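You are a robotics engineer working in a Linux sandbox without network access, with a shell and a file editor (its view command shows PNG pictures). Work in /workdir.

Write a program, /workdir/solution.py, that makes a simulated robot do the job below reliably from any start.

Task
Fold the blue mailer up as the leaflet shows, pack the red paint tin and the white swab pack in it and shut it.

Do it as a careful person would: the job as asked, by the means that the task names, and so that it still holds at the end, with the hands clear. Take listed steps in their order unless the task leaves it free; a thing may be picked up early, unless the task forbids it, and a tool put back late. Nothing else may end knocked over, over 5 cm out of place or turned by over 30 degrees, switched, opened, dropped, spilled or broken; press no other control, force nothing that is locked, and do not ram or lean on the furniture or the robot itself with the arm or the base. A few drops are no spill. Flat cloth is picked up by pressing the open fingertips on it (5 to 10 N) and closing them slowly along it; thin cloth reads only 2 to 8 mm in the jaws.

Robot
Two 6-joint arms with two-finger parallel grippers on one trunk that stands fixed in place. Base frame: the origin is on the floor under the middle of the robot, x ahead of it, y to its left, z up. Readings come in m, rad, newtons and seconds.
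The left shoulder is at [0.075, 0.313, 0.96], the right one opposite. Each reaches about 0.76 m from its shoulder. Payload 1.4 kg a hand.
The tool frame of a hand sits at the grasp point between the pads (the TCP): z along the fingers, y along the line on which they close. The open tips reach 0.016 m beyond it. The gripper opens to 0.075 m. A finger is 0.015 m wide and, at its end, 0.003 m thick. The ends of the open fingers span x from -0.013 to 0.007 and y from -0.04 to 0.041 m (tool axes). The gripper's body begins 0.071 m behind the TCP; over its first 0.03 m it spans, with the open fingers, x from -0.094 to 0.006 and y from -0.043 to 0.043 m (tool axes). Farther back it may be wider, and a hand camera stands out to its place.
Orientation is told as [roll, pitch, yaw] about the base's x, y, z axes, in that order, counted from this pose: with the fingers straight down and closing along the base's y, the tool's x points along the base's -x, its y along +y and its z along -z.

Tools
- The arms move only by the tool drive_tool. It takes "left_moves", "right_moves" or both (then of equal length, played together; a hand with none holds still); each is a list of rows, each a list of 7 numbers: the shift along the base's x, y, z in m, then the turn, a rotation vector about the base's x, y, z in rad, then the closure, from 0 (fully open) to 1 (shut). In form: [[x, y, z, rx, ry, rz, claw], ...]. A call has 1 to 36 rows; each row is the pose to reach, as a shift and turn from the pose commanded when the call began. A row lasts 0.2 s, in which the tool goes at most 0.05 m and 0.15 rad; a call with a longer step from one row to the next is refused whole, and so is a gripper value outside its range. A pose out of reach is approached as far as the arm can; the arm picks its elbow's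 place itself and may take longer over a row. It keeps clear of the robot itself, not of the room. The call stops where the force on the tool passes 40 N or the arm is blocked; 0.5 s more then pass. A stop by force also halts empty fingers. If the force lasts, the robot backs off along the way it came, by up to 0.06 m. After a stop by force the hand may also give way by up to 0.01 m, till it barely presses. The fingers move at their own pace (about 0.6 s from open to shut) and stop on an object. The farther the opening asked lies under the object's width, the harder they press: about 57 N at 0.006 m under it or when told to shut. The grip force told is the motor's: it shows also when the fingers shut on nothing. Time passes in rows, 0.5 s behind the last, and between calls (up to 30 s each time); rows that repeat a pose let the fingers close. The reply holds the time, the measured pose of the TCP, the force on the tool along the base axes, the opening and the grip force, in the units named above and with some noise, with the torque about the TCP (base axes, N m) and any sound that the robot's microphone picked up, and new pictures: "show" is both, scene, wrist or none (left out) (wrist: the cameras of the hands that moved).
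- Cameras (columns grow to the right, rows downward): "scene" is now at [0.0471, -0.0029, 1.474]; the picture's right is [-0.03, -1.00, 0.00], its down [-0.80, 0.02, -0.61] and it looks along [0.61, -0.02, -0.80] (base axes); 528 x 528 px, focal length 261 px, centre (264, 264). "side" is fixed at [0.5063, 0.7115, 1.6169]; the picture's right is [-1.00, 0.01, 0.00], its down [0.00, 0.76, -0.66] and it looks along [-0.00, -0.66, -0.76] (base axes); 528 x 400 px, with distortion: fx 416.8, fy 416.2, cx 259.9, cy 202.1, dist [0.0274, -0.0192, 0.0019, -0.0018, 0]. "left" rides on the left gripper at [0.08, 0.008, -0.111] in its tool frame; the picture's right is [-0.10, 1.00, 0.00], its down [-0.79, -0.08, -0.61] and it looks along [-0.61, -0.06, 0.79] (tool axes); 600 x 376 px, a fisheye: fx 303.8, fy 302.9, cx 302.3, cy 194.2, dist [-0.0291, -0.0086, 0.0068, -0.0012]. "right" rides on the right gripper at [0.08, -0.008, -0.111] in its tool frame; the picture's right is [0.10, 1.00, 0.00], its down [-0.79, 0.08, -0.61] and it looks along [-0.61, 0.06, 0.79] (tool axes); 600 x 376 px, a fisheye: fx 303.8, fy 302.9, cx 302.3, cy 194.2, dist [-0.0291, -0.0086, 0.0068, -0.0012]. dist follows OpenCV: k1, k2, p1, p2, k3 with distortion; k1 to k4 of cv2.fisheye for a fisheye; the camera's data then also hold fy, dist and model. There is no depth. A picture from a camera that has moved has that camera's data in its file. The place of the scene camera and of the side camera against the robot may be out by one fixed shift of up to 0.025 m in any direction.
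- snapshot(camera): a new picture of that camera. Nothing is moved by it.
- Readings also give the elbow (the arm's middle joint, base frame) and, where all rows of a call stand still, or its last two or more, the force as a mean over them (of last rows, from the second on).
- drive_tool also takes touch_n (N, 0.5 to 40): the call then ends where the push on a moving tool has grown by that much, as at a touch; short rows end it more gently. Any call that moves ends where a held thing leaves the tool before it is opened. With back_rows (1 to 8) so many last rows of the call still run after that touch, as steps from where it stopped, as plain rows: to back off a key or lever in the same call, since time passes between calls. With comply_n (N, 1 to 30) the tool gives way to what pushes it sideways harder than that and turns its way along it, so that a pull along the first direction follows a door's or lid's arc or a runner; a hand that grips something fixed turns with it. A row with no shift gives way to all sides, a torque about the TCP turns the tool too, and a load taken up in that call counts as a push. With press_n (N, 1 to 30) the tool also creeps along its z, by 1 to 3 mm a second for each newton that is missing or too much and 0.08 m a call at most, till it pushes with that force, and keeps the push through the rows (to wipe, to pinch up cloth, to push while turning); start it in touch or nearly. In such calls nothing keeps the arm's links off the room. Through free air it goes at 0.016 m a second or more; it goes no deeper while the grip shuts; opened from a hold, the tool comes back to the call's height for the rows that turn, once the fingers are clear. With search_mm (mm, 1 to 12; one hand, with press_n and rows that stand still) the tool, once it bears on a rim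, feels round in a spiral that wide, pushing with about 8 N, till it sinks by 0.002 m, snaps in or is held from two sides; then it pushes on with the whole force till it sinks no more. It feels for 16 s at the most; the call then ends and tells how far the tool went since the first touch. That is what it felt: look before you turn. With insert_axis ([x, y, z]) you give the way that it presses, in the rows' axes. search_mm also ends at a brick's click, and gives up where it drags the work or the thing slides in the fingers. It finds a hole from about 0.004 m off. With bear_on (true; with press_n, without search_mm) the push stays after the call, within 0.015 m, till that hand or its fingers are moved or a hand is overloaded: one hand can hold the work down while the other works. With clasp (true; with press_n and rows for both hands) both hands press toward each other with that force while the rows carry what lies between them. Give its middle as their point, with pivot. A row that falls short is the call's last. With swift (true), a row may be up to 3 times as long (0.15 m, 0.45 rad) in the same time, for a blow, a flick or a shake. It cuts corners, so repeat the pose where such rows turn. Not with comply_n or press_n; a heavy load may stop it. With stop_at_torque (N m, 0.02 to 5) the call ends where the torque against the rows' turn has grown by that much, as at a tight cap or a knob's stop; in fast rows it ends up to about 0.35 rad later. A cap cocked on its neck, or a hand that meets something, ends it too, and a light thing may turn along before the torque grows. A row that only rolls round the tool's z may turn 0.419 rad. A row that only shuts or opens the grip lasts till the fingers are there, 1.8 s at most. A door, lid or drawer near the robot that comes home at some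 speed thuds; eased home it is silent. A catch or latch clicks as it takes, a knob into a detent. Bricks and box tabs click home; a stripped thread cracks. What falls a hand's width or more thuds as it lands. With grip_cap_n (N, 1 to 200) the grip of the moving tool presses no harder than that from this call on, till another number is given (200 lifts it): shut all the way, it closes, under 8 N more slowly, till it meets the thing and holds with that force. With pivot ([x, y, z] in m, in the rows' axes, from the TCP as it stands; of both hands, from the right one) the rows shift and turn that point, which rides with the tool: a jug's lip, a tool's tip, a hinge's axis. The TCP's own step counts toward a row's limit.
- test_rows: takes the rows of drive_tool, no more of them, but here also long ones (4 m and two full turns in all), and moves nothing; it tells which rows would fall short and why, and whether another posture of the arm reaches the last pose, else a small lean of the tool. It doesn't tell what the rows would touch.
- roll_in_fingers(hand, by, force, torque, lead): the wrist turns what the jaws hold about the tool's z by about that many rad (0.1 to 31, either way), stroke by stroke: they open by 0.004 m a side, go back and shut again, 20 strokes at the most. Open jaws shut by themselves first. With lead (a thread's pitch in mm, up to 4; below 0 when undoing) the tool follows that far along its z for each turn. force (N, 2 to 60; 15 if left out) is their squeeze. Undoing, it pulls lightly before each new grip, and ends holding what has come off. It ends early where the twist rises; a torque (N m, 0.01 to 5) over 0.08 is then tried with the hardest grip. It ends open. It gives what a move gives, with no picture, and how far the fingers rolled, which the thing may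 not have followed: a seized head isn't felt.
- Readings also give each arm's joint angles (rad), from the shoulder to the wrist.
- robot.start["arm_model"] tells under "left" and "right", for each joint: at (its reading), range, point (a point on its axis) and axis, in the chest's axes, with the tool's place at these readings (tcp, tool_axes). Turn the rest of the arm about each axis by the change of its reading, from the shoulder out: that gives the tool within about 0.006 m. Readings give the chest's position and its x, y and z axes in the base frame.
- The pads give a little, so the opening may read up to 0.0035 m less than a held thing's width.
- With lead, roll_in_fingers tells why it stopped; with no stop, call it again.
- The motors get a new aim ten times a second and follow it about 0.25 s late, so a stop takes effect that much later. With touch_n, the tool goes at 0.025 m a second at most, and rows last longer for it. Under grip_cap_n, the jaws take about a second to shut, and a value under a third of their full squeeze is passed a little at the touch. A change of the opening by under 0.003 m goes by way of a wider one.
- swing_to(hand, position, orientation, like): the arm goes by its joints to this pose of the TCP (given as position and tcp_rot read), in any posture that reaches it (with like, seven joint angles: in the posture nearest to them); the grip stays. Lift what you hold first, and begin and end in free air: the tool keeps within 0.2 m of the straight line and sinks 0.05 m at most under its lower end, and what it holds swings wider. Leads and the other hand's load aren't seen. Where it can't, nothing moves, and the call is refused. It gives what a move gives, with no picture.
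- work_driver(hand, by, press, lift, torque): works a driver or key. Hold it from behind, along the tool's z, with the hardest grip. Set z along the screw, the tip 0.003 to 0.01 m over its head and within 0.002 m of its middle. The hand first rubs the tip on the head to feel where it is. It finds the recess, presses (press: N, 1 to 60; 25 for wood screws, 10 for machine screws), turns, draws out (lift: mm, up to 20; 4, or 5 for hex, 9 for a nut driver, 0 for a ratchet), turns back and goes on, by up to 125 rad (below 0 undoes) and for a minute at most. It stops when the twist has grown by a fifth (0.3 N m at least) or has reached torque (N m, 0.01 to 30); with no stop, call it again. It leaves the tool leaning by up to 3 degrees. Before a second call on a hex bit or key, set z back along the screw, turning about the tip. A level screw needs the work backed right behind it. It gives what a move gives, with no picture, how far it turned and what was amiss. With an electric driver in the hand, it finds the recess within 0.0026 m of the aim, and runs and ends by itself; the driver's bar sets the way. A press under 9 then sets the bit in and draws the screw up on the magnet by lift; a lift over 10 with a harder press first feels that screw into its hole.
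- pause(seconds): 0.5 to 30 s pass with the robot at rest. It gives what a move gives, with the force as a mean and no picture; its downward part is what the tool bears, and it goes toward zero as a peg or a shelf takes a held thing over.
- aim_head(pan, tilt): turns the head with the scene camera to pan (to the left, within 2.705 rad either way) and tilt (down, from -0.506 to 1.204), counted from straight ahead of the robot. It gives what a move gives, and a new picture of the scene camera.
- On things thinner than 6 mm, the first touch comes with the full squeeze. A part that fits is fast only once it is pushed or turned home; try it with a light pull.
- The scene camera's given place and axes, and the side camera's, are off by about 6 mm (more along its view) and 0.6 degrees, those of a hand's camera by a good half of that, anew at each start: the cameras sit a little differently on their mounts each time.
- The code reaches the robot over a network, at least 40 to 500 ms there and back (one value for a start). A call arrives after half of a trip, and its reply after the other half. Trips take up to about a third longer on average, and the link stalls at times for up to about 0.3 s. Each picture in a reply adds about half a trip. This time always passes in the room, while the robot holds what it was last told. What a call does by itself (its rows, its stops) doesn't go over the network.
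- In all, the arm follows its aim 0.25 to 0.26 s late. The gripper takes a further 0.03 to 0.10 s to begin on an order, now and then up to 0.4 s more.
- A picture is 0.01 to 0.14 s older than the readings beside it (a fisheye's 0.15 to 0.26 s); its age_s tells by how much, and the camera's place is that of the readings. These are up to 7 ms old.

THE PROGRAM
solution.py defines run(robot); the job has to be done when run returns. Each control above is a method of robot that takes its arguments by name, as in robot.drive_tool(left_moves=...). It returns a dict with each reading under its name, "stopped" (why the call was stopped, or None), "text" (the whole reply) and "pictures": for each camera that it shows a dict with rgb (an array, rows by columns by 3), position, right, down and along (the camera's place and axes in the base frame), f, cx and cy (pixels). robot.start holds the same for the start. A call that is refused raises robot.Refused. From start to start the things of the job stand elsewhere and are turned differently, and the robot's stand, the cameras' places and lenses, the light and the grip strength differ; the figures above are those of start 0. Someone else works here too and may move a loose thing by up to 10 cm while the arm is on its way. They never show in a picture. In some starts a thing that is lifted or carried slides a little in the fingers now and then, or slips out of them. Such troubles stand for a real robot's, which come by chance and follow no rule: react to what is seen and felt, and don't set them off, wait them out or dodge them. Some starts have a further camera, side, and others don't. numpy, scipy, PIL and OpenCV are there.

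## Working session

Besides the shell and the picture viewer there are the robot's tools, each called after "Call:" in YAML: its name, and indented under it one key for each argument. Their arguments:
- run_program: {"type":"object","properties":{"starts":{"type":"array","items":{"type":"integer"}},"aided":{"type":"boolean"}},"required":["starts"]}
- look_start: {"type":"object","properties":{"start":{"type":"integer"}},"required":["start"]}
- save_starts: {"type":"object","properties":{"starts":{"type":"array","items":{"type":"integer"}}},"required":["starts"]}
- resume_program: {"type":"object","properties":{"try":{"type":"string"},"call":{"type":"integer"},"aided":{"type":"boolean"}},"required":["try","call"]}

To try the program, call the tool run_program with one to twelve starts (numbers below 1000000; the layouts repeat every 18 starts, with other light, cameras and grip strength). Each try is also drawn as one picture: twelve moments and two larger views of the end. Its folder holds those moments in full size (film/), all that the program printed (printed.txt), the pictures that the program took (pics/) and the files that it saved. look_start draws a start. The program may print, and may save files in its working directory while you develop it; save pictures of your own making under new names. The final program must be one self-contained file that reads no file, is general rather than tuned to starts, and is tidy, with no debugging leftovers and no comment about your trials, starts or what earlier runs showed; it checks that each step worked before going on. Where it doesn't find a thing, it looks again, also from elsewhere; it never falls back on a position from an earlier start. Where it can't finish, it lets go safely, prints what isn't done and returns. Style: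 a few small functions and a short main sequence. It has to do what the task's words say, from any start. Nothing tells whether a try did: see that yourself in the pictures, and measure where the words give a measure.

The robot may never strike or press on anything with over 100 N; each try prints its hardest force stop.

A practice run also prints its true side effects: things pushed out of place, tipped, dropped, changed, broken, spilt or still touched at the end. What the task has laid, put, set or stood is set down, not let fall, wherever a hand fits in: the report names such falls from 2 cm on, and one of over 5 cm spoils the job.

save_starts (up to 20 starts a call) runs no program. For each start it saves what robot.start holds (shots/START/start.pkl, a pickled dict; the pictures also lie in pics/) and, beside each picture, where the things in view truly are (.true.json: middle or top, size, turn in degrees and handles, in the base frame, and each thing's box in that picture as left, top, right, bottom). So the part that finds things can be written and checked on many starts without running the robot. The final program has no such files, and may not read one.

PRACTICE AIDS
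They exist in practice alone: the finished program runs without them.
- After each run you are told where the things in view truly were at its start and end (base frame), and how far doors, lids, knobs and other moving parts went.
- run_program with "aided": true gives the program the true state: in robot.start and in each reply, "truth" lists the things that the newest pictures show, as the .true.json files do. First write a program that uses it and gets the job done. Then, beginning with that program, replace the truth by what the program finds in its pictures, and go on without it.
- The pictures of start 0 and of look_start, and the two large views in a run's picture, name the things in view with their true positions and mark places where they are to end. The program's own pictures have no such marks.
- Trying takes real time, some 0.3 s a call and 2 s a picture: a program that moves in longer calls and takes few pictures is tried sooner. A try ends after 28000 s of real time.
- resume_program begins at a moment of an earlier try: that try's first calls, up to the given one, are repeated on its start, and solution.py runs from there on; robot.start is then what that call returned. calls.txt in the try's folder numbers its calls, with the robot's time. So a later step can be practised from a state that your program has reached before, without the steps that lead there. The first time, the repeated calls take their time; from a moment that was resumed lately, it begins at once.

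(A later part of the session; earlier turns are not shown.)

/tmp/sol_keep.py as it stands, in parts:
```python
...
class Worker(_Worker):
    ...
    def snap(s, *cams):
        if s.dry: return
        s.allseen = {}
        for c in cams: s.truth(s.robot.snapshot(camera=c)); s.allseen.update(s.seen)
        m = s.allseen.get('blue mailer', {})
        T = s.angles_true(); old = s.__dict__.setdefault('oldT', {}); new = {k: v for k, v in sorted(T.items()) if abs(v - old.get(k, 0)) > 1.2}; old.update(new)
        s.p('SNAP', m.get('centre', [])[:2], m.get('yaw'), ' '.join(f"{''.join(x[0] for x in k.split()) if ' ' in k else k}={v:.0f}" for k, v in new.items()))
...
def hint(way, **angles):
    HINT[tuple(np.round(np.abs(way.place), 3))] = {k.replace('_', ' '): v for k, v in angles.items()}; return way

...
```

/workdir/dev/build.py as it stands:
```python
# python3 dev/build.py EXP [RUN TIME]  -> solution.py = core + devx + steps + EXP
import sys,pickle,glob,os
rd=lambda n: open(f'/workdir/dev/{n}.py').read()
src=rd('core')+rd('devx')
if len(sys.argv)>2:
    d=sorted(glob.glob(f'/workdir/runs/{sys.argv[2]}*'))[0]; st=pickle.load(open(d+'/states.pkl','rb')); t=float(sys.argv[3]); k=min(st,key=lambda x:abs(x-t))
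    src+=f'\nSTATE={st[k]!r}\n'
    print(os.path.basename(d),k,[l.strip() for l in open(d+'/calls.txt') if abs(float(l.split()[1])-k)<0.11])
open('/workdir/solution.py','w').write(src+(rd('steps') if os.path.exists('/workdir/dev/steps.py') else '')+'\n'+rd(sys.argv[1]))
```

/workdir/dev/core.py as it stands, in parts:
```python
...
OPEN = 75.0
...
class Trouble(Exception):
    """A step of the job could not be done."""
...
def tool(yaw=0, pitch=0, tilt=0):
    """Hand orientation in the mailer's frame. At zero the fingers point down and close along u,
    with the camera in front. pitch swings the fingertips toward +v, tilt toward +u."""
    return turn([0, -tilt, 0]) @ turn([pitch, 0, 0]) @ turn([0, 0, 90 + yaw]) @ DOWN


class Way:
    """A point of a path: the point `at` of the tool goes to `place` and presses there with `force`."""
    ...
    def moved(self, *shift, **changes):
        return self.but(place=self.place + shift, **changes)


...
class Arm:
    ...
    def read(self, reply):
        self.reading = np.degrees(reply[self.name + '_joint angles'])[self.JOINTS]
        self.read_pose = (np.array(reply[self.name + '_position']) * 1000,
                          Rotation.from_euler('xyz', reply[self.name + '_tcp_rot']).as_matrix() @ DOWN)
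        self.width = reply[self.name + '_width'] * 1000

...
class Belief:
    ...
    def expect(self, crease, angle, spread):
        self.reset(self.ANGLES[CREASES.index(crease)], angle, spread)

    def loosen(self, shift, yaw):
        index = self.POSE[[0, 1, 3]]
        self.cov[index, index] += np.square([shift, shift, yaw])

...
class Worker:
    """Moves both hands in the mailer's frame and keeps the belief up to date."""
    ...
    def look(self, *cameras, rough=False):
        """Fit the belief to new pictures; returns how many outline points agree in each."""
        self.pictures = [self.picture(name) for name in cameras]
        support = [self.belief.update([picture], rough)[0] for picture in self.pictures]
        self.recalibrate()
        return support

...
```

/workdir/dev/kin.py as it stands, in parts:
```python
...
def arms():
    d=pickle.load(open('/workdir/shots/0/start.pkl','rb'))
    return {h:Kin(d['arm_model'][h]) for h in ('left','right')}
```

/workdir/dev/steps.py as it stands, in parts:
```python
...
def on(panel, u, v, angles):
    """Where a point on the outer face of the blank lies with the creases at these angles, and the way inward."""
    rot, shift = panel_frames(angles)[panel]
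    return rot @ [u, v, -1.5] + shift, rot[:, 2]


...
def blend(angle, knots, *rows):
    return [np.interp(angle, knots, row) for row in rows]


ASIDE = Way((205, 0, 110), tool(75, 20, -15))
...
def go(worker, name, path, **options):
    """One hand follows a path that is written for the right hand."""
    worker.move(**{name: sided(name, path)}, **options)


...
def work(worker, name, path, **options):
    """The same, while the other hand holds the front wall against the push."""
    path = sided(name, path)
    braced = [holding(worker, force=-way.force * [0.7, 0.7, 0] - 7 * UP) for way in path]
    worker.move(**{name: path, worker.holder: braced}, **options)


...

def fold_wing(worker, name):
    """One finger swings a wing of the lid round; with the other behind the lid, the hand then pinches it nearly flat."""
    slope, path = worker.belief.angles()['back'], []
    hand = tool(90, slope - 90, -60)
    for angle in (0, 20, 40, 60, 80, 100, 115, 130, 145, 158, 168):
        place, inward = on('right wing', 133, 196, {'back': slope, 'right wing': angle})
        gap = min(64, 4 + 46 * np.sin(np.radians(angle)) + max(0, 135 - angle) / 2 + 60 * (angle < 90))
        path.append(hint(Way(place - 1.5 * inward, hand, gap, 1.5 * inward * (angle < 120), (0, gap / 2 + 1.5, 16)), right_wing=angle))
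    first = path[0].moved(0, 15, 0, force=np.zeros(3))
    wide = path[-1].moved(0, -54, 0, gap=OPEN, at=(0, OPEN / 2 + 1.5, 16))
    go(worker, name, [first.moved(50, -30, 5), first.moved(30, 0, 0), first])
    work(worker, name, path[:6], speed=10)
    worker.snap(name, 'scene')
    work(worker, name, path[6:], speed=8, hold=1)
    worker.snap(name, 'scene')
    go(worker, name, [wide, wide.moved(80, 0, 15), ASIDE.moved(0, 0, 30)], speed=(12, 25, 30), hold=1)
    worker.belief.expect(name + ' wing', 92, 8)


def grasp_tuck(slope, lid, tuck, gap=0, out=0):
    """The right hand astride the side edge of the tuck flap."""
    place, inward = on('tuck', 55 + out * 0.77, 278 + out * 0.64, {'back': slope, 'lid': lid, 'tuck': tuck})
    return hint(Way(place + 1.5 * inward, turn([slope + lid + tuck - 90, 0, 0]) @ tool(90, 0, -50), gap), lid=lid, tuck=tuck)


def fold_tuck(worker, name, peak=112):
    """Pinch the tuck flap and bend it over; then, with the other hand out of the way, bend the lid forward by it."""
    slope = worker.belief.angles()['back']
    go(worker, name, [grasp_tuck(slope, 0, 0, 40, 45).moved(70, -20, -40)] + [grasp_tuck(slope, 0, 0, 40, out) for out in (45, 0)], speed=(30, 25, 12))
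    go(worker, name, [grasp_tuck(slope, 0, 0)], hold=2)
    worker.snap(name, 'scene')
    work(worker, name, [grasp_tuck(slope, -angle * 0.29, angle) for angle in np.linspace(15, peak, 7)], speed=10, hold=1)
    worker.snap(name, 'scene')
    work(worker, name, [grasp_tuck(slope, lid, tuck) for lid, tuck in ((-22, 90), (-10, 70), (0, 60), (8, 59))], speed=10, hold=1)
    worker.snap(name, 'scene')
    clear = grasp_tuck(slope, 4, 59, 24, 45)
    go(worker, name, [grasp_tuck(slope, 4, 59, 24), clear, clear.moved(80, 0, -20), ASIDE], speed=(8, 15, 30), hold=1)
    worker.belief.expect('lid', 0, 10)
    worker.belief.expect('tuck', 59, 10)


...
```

```bash
cd /workdir; cat $(ls -d runs/* | tail -1)/out.txt | cut -c1-230;  python3 dev/mon.py last 6 0.5 all
```

```text
t=379.0 L -61,-67,40 e 0,-2,-2 F -1,2,-10 w2
TRACK [377.3  -0.2 741.4 -90.4]
LOOK ('right', 'scene') [90, 243] [374.7  -0.3 741.4 -90.3] true [0.366, -0.001, 0.741] -90.0 front=88/86.8 back=85/86.1 lfe=77/89.5 lbe=92/? lo=89/89.6 lt=82/79.6 li=97/99.7 rfe=79/89.5 rbe=91/89.5 rw=15/12.6 ro=89/89.6 rt=82/81.
t=384.5 R 135,88,132 e 2,-2,-6 F -1,-5,0 w64
t=387.9 R 88,32,140 e 6,6,-2 F -4,-4,0 w64 L e 1,0,-1
SNAP [0.366, 0.0] -90.0 front=87 lfe=90 li=100 lo=90 lt=80 lid=6 rbe=90 ri=98 ro=90 rt=82 rw=88
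t=392.3 R 52,58,135 e 9,-1,-5 F -3,3,0 w14 L e 0,1,-1
SNAP [0.368, 0.001] -89.0 lid=-2 rw=160
t=397.8 R 208,1,140 e 3,1,0 F 0,-2,0 w0
LOOK ('right', 'scene') [121, 209] [374.7   0.1 741.4 -89.9] true [0.368, 0.001, 0.741] -89.0 front=88/85.8 back=85/87.1 lfe=77/89.5 lbe=92/? lo=89/89.6 lt=82/79.5 li=97/99.8 rfe=78/89.5 rbe=91/? rw=94/88.7 ro=89/89.6 rt=82/81.5 r
t=403.2 R 63,-59,44 e 1,1,1 F 1,-2,-2 w30 L e 0,3,1
t=405.0 R 63,-58,44 e 1,2,1 F 1,-1,-3 w3
t=406.6 L -61,-61,42 e 0,2,0 F 1,2,0 w30
t=410.4 L -207,-2,107 e -2,-2,-3 F 0,0,0 w0
LOOK ('left', 'scene') [76, 274] [376.3  -1.1 741.4 -89.9] true [0.368, -0.002, 0.743] -90.0 front=88/86.4 back=85/87.1 lfe=77/89.5 lbe=92/? lo=89/89.6 lt=82/79.5 li=97/? rfe=79/89.5 rbe=91/89.5 rw=93/88.7 ro=89/89.6 rt=82/81.5 ri
t=414.8 R 66,-62,43 e 4,-1,0 F -1,0,-14 w3
TRACK [379.7  -4.6 741.4 -90.3]
t=418.2 L -134,87,132 e -1,-1,-5 F 0,0,1 w64
t=421.7 L -82,36,143 e 0,12,1 F 1,-5,-1 w64 R e 1,-2,-1
SNAP [0.367, -0.003] -89.0 lw=6 lid=10 rfe=90 rw=89
t=425.9 L -44,60,139 e -2,2,0 F 1,3,0 w14 R e 1,-1,-1
SNAP [0.367, -0.004] -90.0 back=91 lw=2 lid=3
t=431.4 L -206,0,140 e -1,0,0 F -1,-4,0 w0
LOOK ('left', 'scene') [75, 201] [373.2  -1.9 740.9 -88.6] true [0.365, -0.003, 0.742] -89.0 front=88/85.6 back=85/91.2 lid=1/4.2 lfe=78/? lbe=92/? lw=85/0.7 lo=89/89.7 lt=82/79.1 li=97/? rfe=79/89.5 rbe=91/89.5 rw=93/88.5 ro=89/8
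t=437.6 L -55,79,220 e 0,1,0 F 1,1,-1 w40
t=439.4 L -56,77,216 e 0,-1,-4 F 0,2,1 w0
SNAP [0.366, -0.003] -89.0 front=86
t=444.9 L -56,112,249 e -1,15,81 F 2,0,-11 w0 R e 1,2,-1
SNAP [0.366, -0.003] -89.0 
t=449.7 L -57,32,213 e -2,8,14 F 3,-1,-4 w0 R e 1,1,-1
SNAP [0.366, -0.003] -89.0 lid=23 tuck=5
t=456.3 L -205,-1,109 e 0,0,-1 F 1,2,0 w0
LOOK ('left', 'right', 'scene') [75, 79, 173] [372.8  -1.2 740.1 -89.1] true [0.366, -0.004, 0.741] -90.0 front=88/85.0 back=85/91.2 lid=18/? tuck=59/? lfe=78/89.5 lbe=92/? lw=86/0.7 lo=89/89.7 lt=83/79.1 li=97/? rfe=78/89.5 rbe=9
```

View /workdir/pics/a.png

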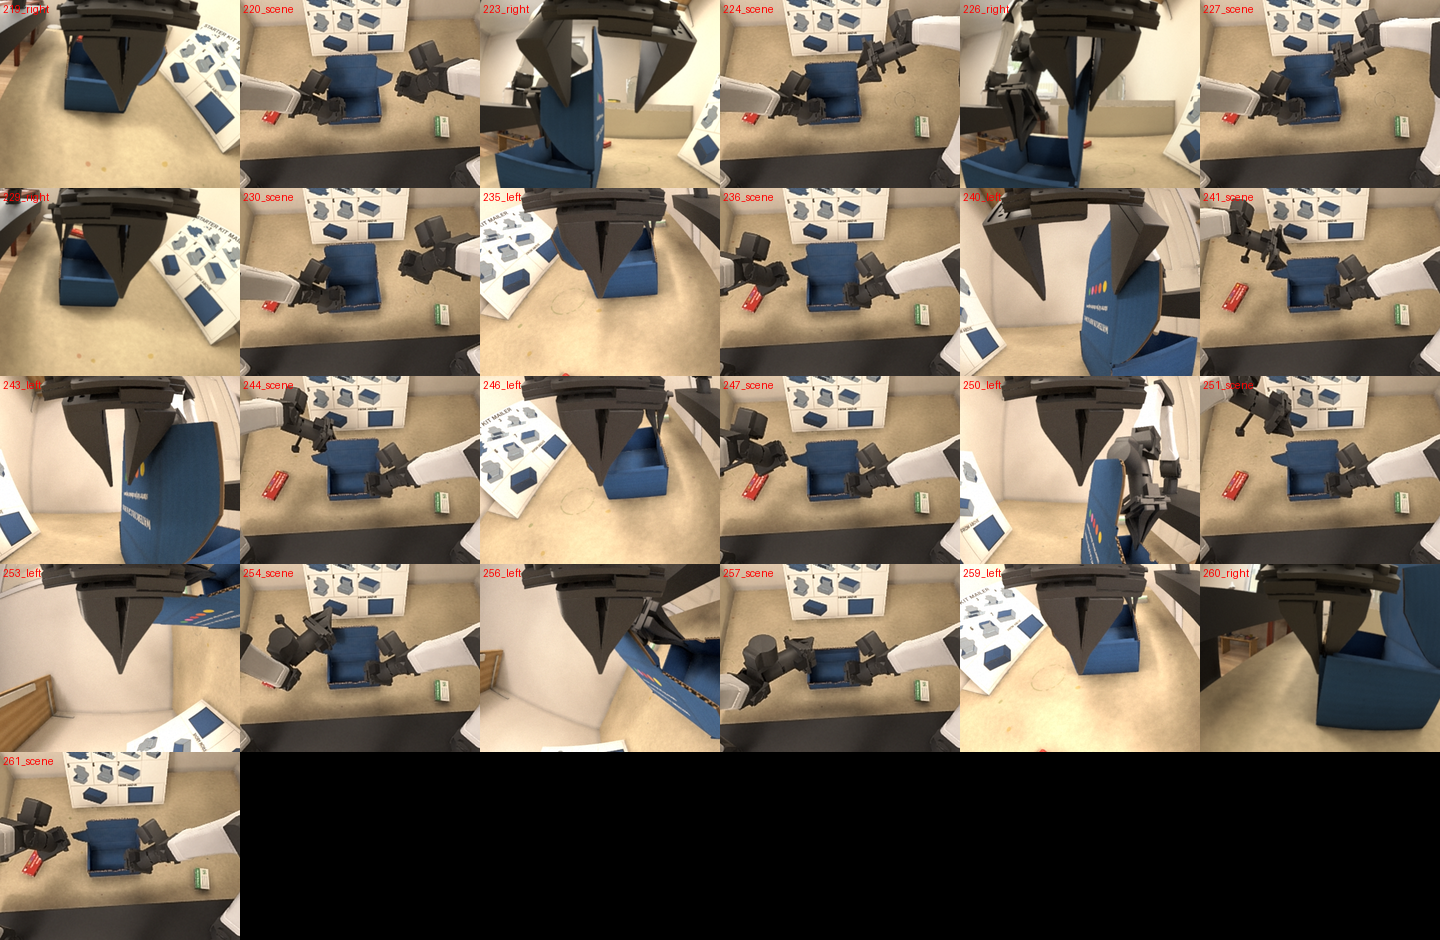

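```bash
cd /workdir
python3 - <<'E'
s=open('dev/steps.py').read()
a=s.index("def fold_wing"); b=s.index("def grasp_tuck")
s=s[:a]+'''def fold_wing(worker, name):
    """One finger swings a wing of the lid round; with the other behind the lid, the hand then pinches it nearly flat.
    The lid gives way forward until the wing's crease does."""
    angles, path = worker.belief.angles(), []
    hand = tool(90, -2, -60)
    for angle in (0, 15, 30, 45, 60, 80, 100, 115, 130, 145, 158, 170):
        slope, radius = blend(angle, (0, 15, 30, 60, 100, 140), (angles['back'] + angles['lid'], 103, 107, 104, 97, 90), (48, 49, 49, 47, 46, 46))
        place, inward = on('right wing', 87 + radius, 196, {'back': 88, 'lid': slope - 88, 'right wing': angle})
        gap = min(66, 3 + 46 * np.sin(np.radians(angle)) + max(0, 135 - angle) / 2 + 60 * (angle < 90))
        path.append(hint(Way(place - 1.5 * inward, hand, gap, 2.5 * inward * (0 < angle < 150), (0, gap / 2 + 1.5, 16)), right_wing=angle, lid=slope - 88))
    first = path[0].moved(0, 15, 0)
    wide = path[-1].moved(0, -54, 0, gap=OPEN, at=(0, OPEN / 2 + 1.5, 16))
    go(worker, name, [first.moved(50, -30, 5), first.moved(30, 0, 0), first])
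    for part in (path[:3], path[3:5], path[5:8]):
        work(worker, name, part, speed=10)
        worker.snap(name)
    work(worker, name, path[8:], speed=8, hold=1)
    worker.snap(name, 'scene')
    go(worker, name, [wide, wide.moved(80, 0, 15), ASIDE.moved(0, 0, 30)], speed=(12, 25, 30), hold=1)
    worker.belief.expect(name + ' wing', 90, 8)
    worker.belief.expect('back', 88, 2)
    worker.belief.expect('lid', 3, 6)


'''+s[b:]
s=s.replace("""    go(worker, name, [grasp_tuck(slope, 0, 0, 40, 45).moved(70, -20, -40)] + [grasp_tuck(slope, 0, 0, 40, out) for out in (45, 0)], speed=(30, 25, 12))
    go(worker, name, [grasp_tuck(slope, 0, 0)], hold=2)
""","""    lid = worker.belief.angles()['lid']
    go(worker, name, [grasp_tuck(slope, lid, 0, 60, 45).moved(70, -20, -40)] + [grasp_tuck(slope, lid, 0, 60, out) for out in (45, 0)], speed=(30, 25, 12))
    go(worker, name, [grasp_tuck(slope, lid, 0)], hold=2)
    if worker.arms[name].width < 1.5:
        raise Trouble('the tuck flap is not in the fingers')
""")
open('dev/steps.py','w').write(s)
E
cat > dev/e27.py <<'E'
def run(robot):
    w=Worker(robot); B=w.belief
    B.expect('back',87,1)
    fold_wing(w,'left'); w.look('left','scene')
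    fold_tuck(w,'left'); B.loosen(3,1); w.look('left','scene',rough=True)
E
python3 dev/build.py e27 060 414.8
```

```text
060_start10 414.8 ['193 414.8 s drive_tool']
```

Call:
resume_program:
  try: "060_start10"
  call: 193
  aided: true

```text
start 10: the program ran to its end; ended at 462 s after 26 calls; force stops 0; side effects: kit box front is still touched; picture: runs/061_start10/film.png
truly, at the start (base frame, m): blue mailer middle [0.344, -0.004, 0.741], turned -76.0 degrees; red paint tin middle [0.382, 0.308, 0.749], turned 156.0 degrees; blue mailer inside top [0.348, -0.003, 0.743], turned -76.0 degrees; white swab pack middle [0.27, -0.332, 0.75], turned -10.0 degrees; blue mailer right wall top middle [0.385, -0.166, 0.741], turned to 0.0 degrees (shut 90.0, open 0.0); blue mailer right inner wall middle [0.394, -0.2, 0.741], turned to 0.0 degrees (shut 90.0, open 0.0); blue mailer right outer wall middle [0.376, -0.131, 0.741], turned to -0.0 degrees (shut 90.0, open 0.0); blue mailer right front ear middle [0.287, -0.144, 0.741], turned to -0.0 degrees (shut 90.0, open 0.0); blue mailer right back ear middle [0.461, -0.1, 0.741], turned to 0.0 degrees (shut 90.0, open 0.0); blue mailer left front ear middle [0.227, 0.091, 0.741], turned to -0.0 degrees (shut 90.0, open 0.0); blue mailer left outer wall middle [0.312, 0.123, 0.741], turned to -0.0 degrees (shut 90.0, open 0.0); blue mailer left wall top middle [0.303, 0.157, 0.741], turned to 0.0 degrees (shut 90.0, open 0.0); blue mailer front wall middle [0.256, -0.027, 0.741], turned to 0.0 degrees (shut 90.0, open 0.0); blue mailer left inner wall middle [0.294, 0.192, 0.741], turned to 0.0 degrees (shut 90.0, open 0.0); blue mailer left back ear middle [0.402, 0.135, 0.741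], turned to 0.0 degrees (shut 90.0, open 0.0); blue mailer back wall middle [0.433, 0.018, 0.741], turned to -0.0 degrees (shut 90.0, open 0.0)
truly, at the end (base frame, m): blue mailer middle [0.372, -0.005, 0.742], turned -91.0 degrees; red paint tin middle [0.382, 0.308, 0.749], turned 156.0 degrees; blue mailer inside top [0.376, -0.005, 0.743], turned -91.0 degrees; white swab pack middle [0.27, -0.332, 0.75], turned -10.0 degrees; blue mailer right front ear middle [0.335, -0.099, 0.775], turned to 89.5 degrees (shut 90.0, open 0.0); blue mailer right wall top middle [0.371, -0.1, 0.807], turned to 81.1 degrees (shut 90.0, open 0.0); blue mailer right inner wall middle [0.371, -0.096, 0.776], turned to 98.2 degrees (shut 90.0, open 0.0); blue mailer right outer wall middle [0.371, -0.103, 0.774], turned to 89.6 degrees (shut 90.0, open 0.0); blue mailer front wall middle [0.311, -0.004, 0.774], turned to 85.2 degrees (shut 90.0, open 0.0); blue mailer right back ear middle [0.407, -0.1, 0.775], turned to 89.5 degrees (shut 90.0, open 0.0); blue mailer left wall top middle [0.374, 0.09, 0.807], turned to 78.8 degrees (shut 90.0, open 0.0); blue mailer right lid wing middle [0.418, -0.093, 0.866], turned to 88.6 degrees (shut 90.0, open 0.0); blue mailer left lid wing middle [0.42, 0.08, 0.866], turned to 93.1 degrees (shut 90.0, open 0.0); blue mailer left outer wall middle [0.374, 0.094, 0.774], turned to 89.6 degrees (shut 90.0, open 0.0); blue mailer back wall middle [0.435, -0.006, 0.774], turned to 83.7 degrees (shut 90.0, open 0.0); blue mailer left inner wall middle [0.374, 0.087, 0.776], turned to 100.4 degrees (shut 90.0, open 0.0)
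truly, parts that move: blue mailer right wall top turns from 90 (shut) to 0 (open) degrees: 0 at the start, 0 to 81.5 on the way, 81.1 at the end; blue mailer right inner wall turns from 90 (shut) to 0 (open) degrees: 0 at the start, 0 to 98.2 on the way, 98.2 at the end; blue mailer right outer wall turns from 90 (shut) to 0 (open) degrees: -0 at the start, -0 to 89.6 on the way, 89.6 at the end; blue mailer right front ear turns from 90 (shut) to 0 (open) degrees: -0 at the start, -0 to 89.5 on the way, 89.5 at the end; blue mailer right back ear turns from 90 (shut) to 0 (open) degrees: 0 at the start, 0 to 89.8 on the way, 89.5 at the end; blue mailer left front ear turns from 90 (shut) to 0 (open) degrees: -0 at the start, -0 to 89.5 on the way, 89.5 at the end; blue mailer left outer wall turns from 90 (shut) to 0 (open) degrees: -0 at the start, -0 to 89.7 on the way, 89.6 at the end; blue mailer left wall top turns from 90 (shut) to 0 (open) degrees: 0 at the start, 0 to 79.6 on the way, 78.8 at the end
```

```bash
cd /workdir; cat $(ls -d runs/* | tail -1)/out.txt | cut -c1-170;  python3 dev/mon.py last 6 0.4 left@: scene@-3:
```

```text
t=418.2 L -135,81,134 e 0,-1,-4 F 0,-5,0 w66
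t=420.8 L -129,19,127 e 2,0,-1 F 2,-5,0 w66 R e 4,-1,-1
SNAP [0.369, -0.005] -91.0 front=86 lbe=90 li=100 lo=90 lt=79 lw=30 rbe=90 rfe=90 ri=98 ro=90 rt=81 rw=89
t=423.5 L -111,4,127 e 2,-2,0 F 2,-5,0 w66 R e 4,-2,-1
SNAP [0.369, -0.004] -91.0 lw=61
t=426.4 L -70,14,135 e 0,2,0 F 1,2,3 w54 R e 4,-1,-1
SNAP [0.37, -0.005] -92.0 lw=110 lid=-3
t=429.7 L -47,51,137 e -4,1,-1 F 3,4,-1 w11 R e 4,0,-1
SNAP [0.372, -0.006] -92.0 lw=168
t=435.2 L -206,1,140 e -1,1,0 F 0,-3,-1 w0
LOOK ('left', 'scene') [91, 209] [379.7  -0.1 741.1 -90.2] true [0.372, -0.006, 0.741] -92.0 front=88/86.0 back=88/90.6 lid=3/-1.0 lfe=78/? lbe=92/? lw=99/93.2 lo=89/89.7
t=441.6 L -55,59,220 e 0,0,0 F -1,-3,-3 w60
t=443.7 L -55,59,219 e 0,0,-1 F 2,0,-2 w2
SNAP [0.372, -0.006] -92.0 back=91 lfe=90 lw=93 lid=-0 tuck=1
t=449.2 L -52,86,176 e 3,-3,7 F 4,2,-5 w2 R e 3,2,-1
SNAP [0.376, -0.007] -93.0 back=83 lid=-20 tuck=105
t=454.0 L -58,18,199 e -3,3,1 F 2,-1,-3 w2 R e 3,2,-1
SNAP [0.372, -0.005] -91.0 lid=12 tuck=59
t=460.5 L -206,-1,109 e -1,-1,-1 F 2,3,1 w0
LOOK ('left', 'scene') [62, 298] [378.7  -2.  741.1 -90.2] true [0.372, -0.005, 0.742] -91.0 front=88/85.2 back=88/83.7 lid=-5/? tuck=60/? lfe=78/? lbe=92/? lw=97/93.1 lo
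```

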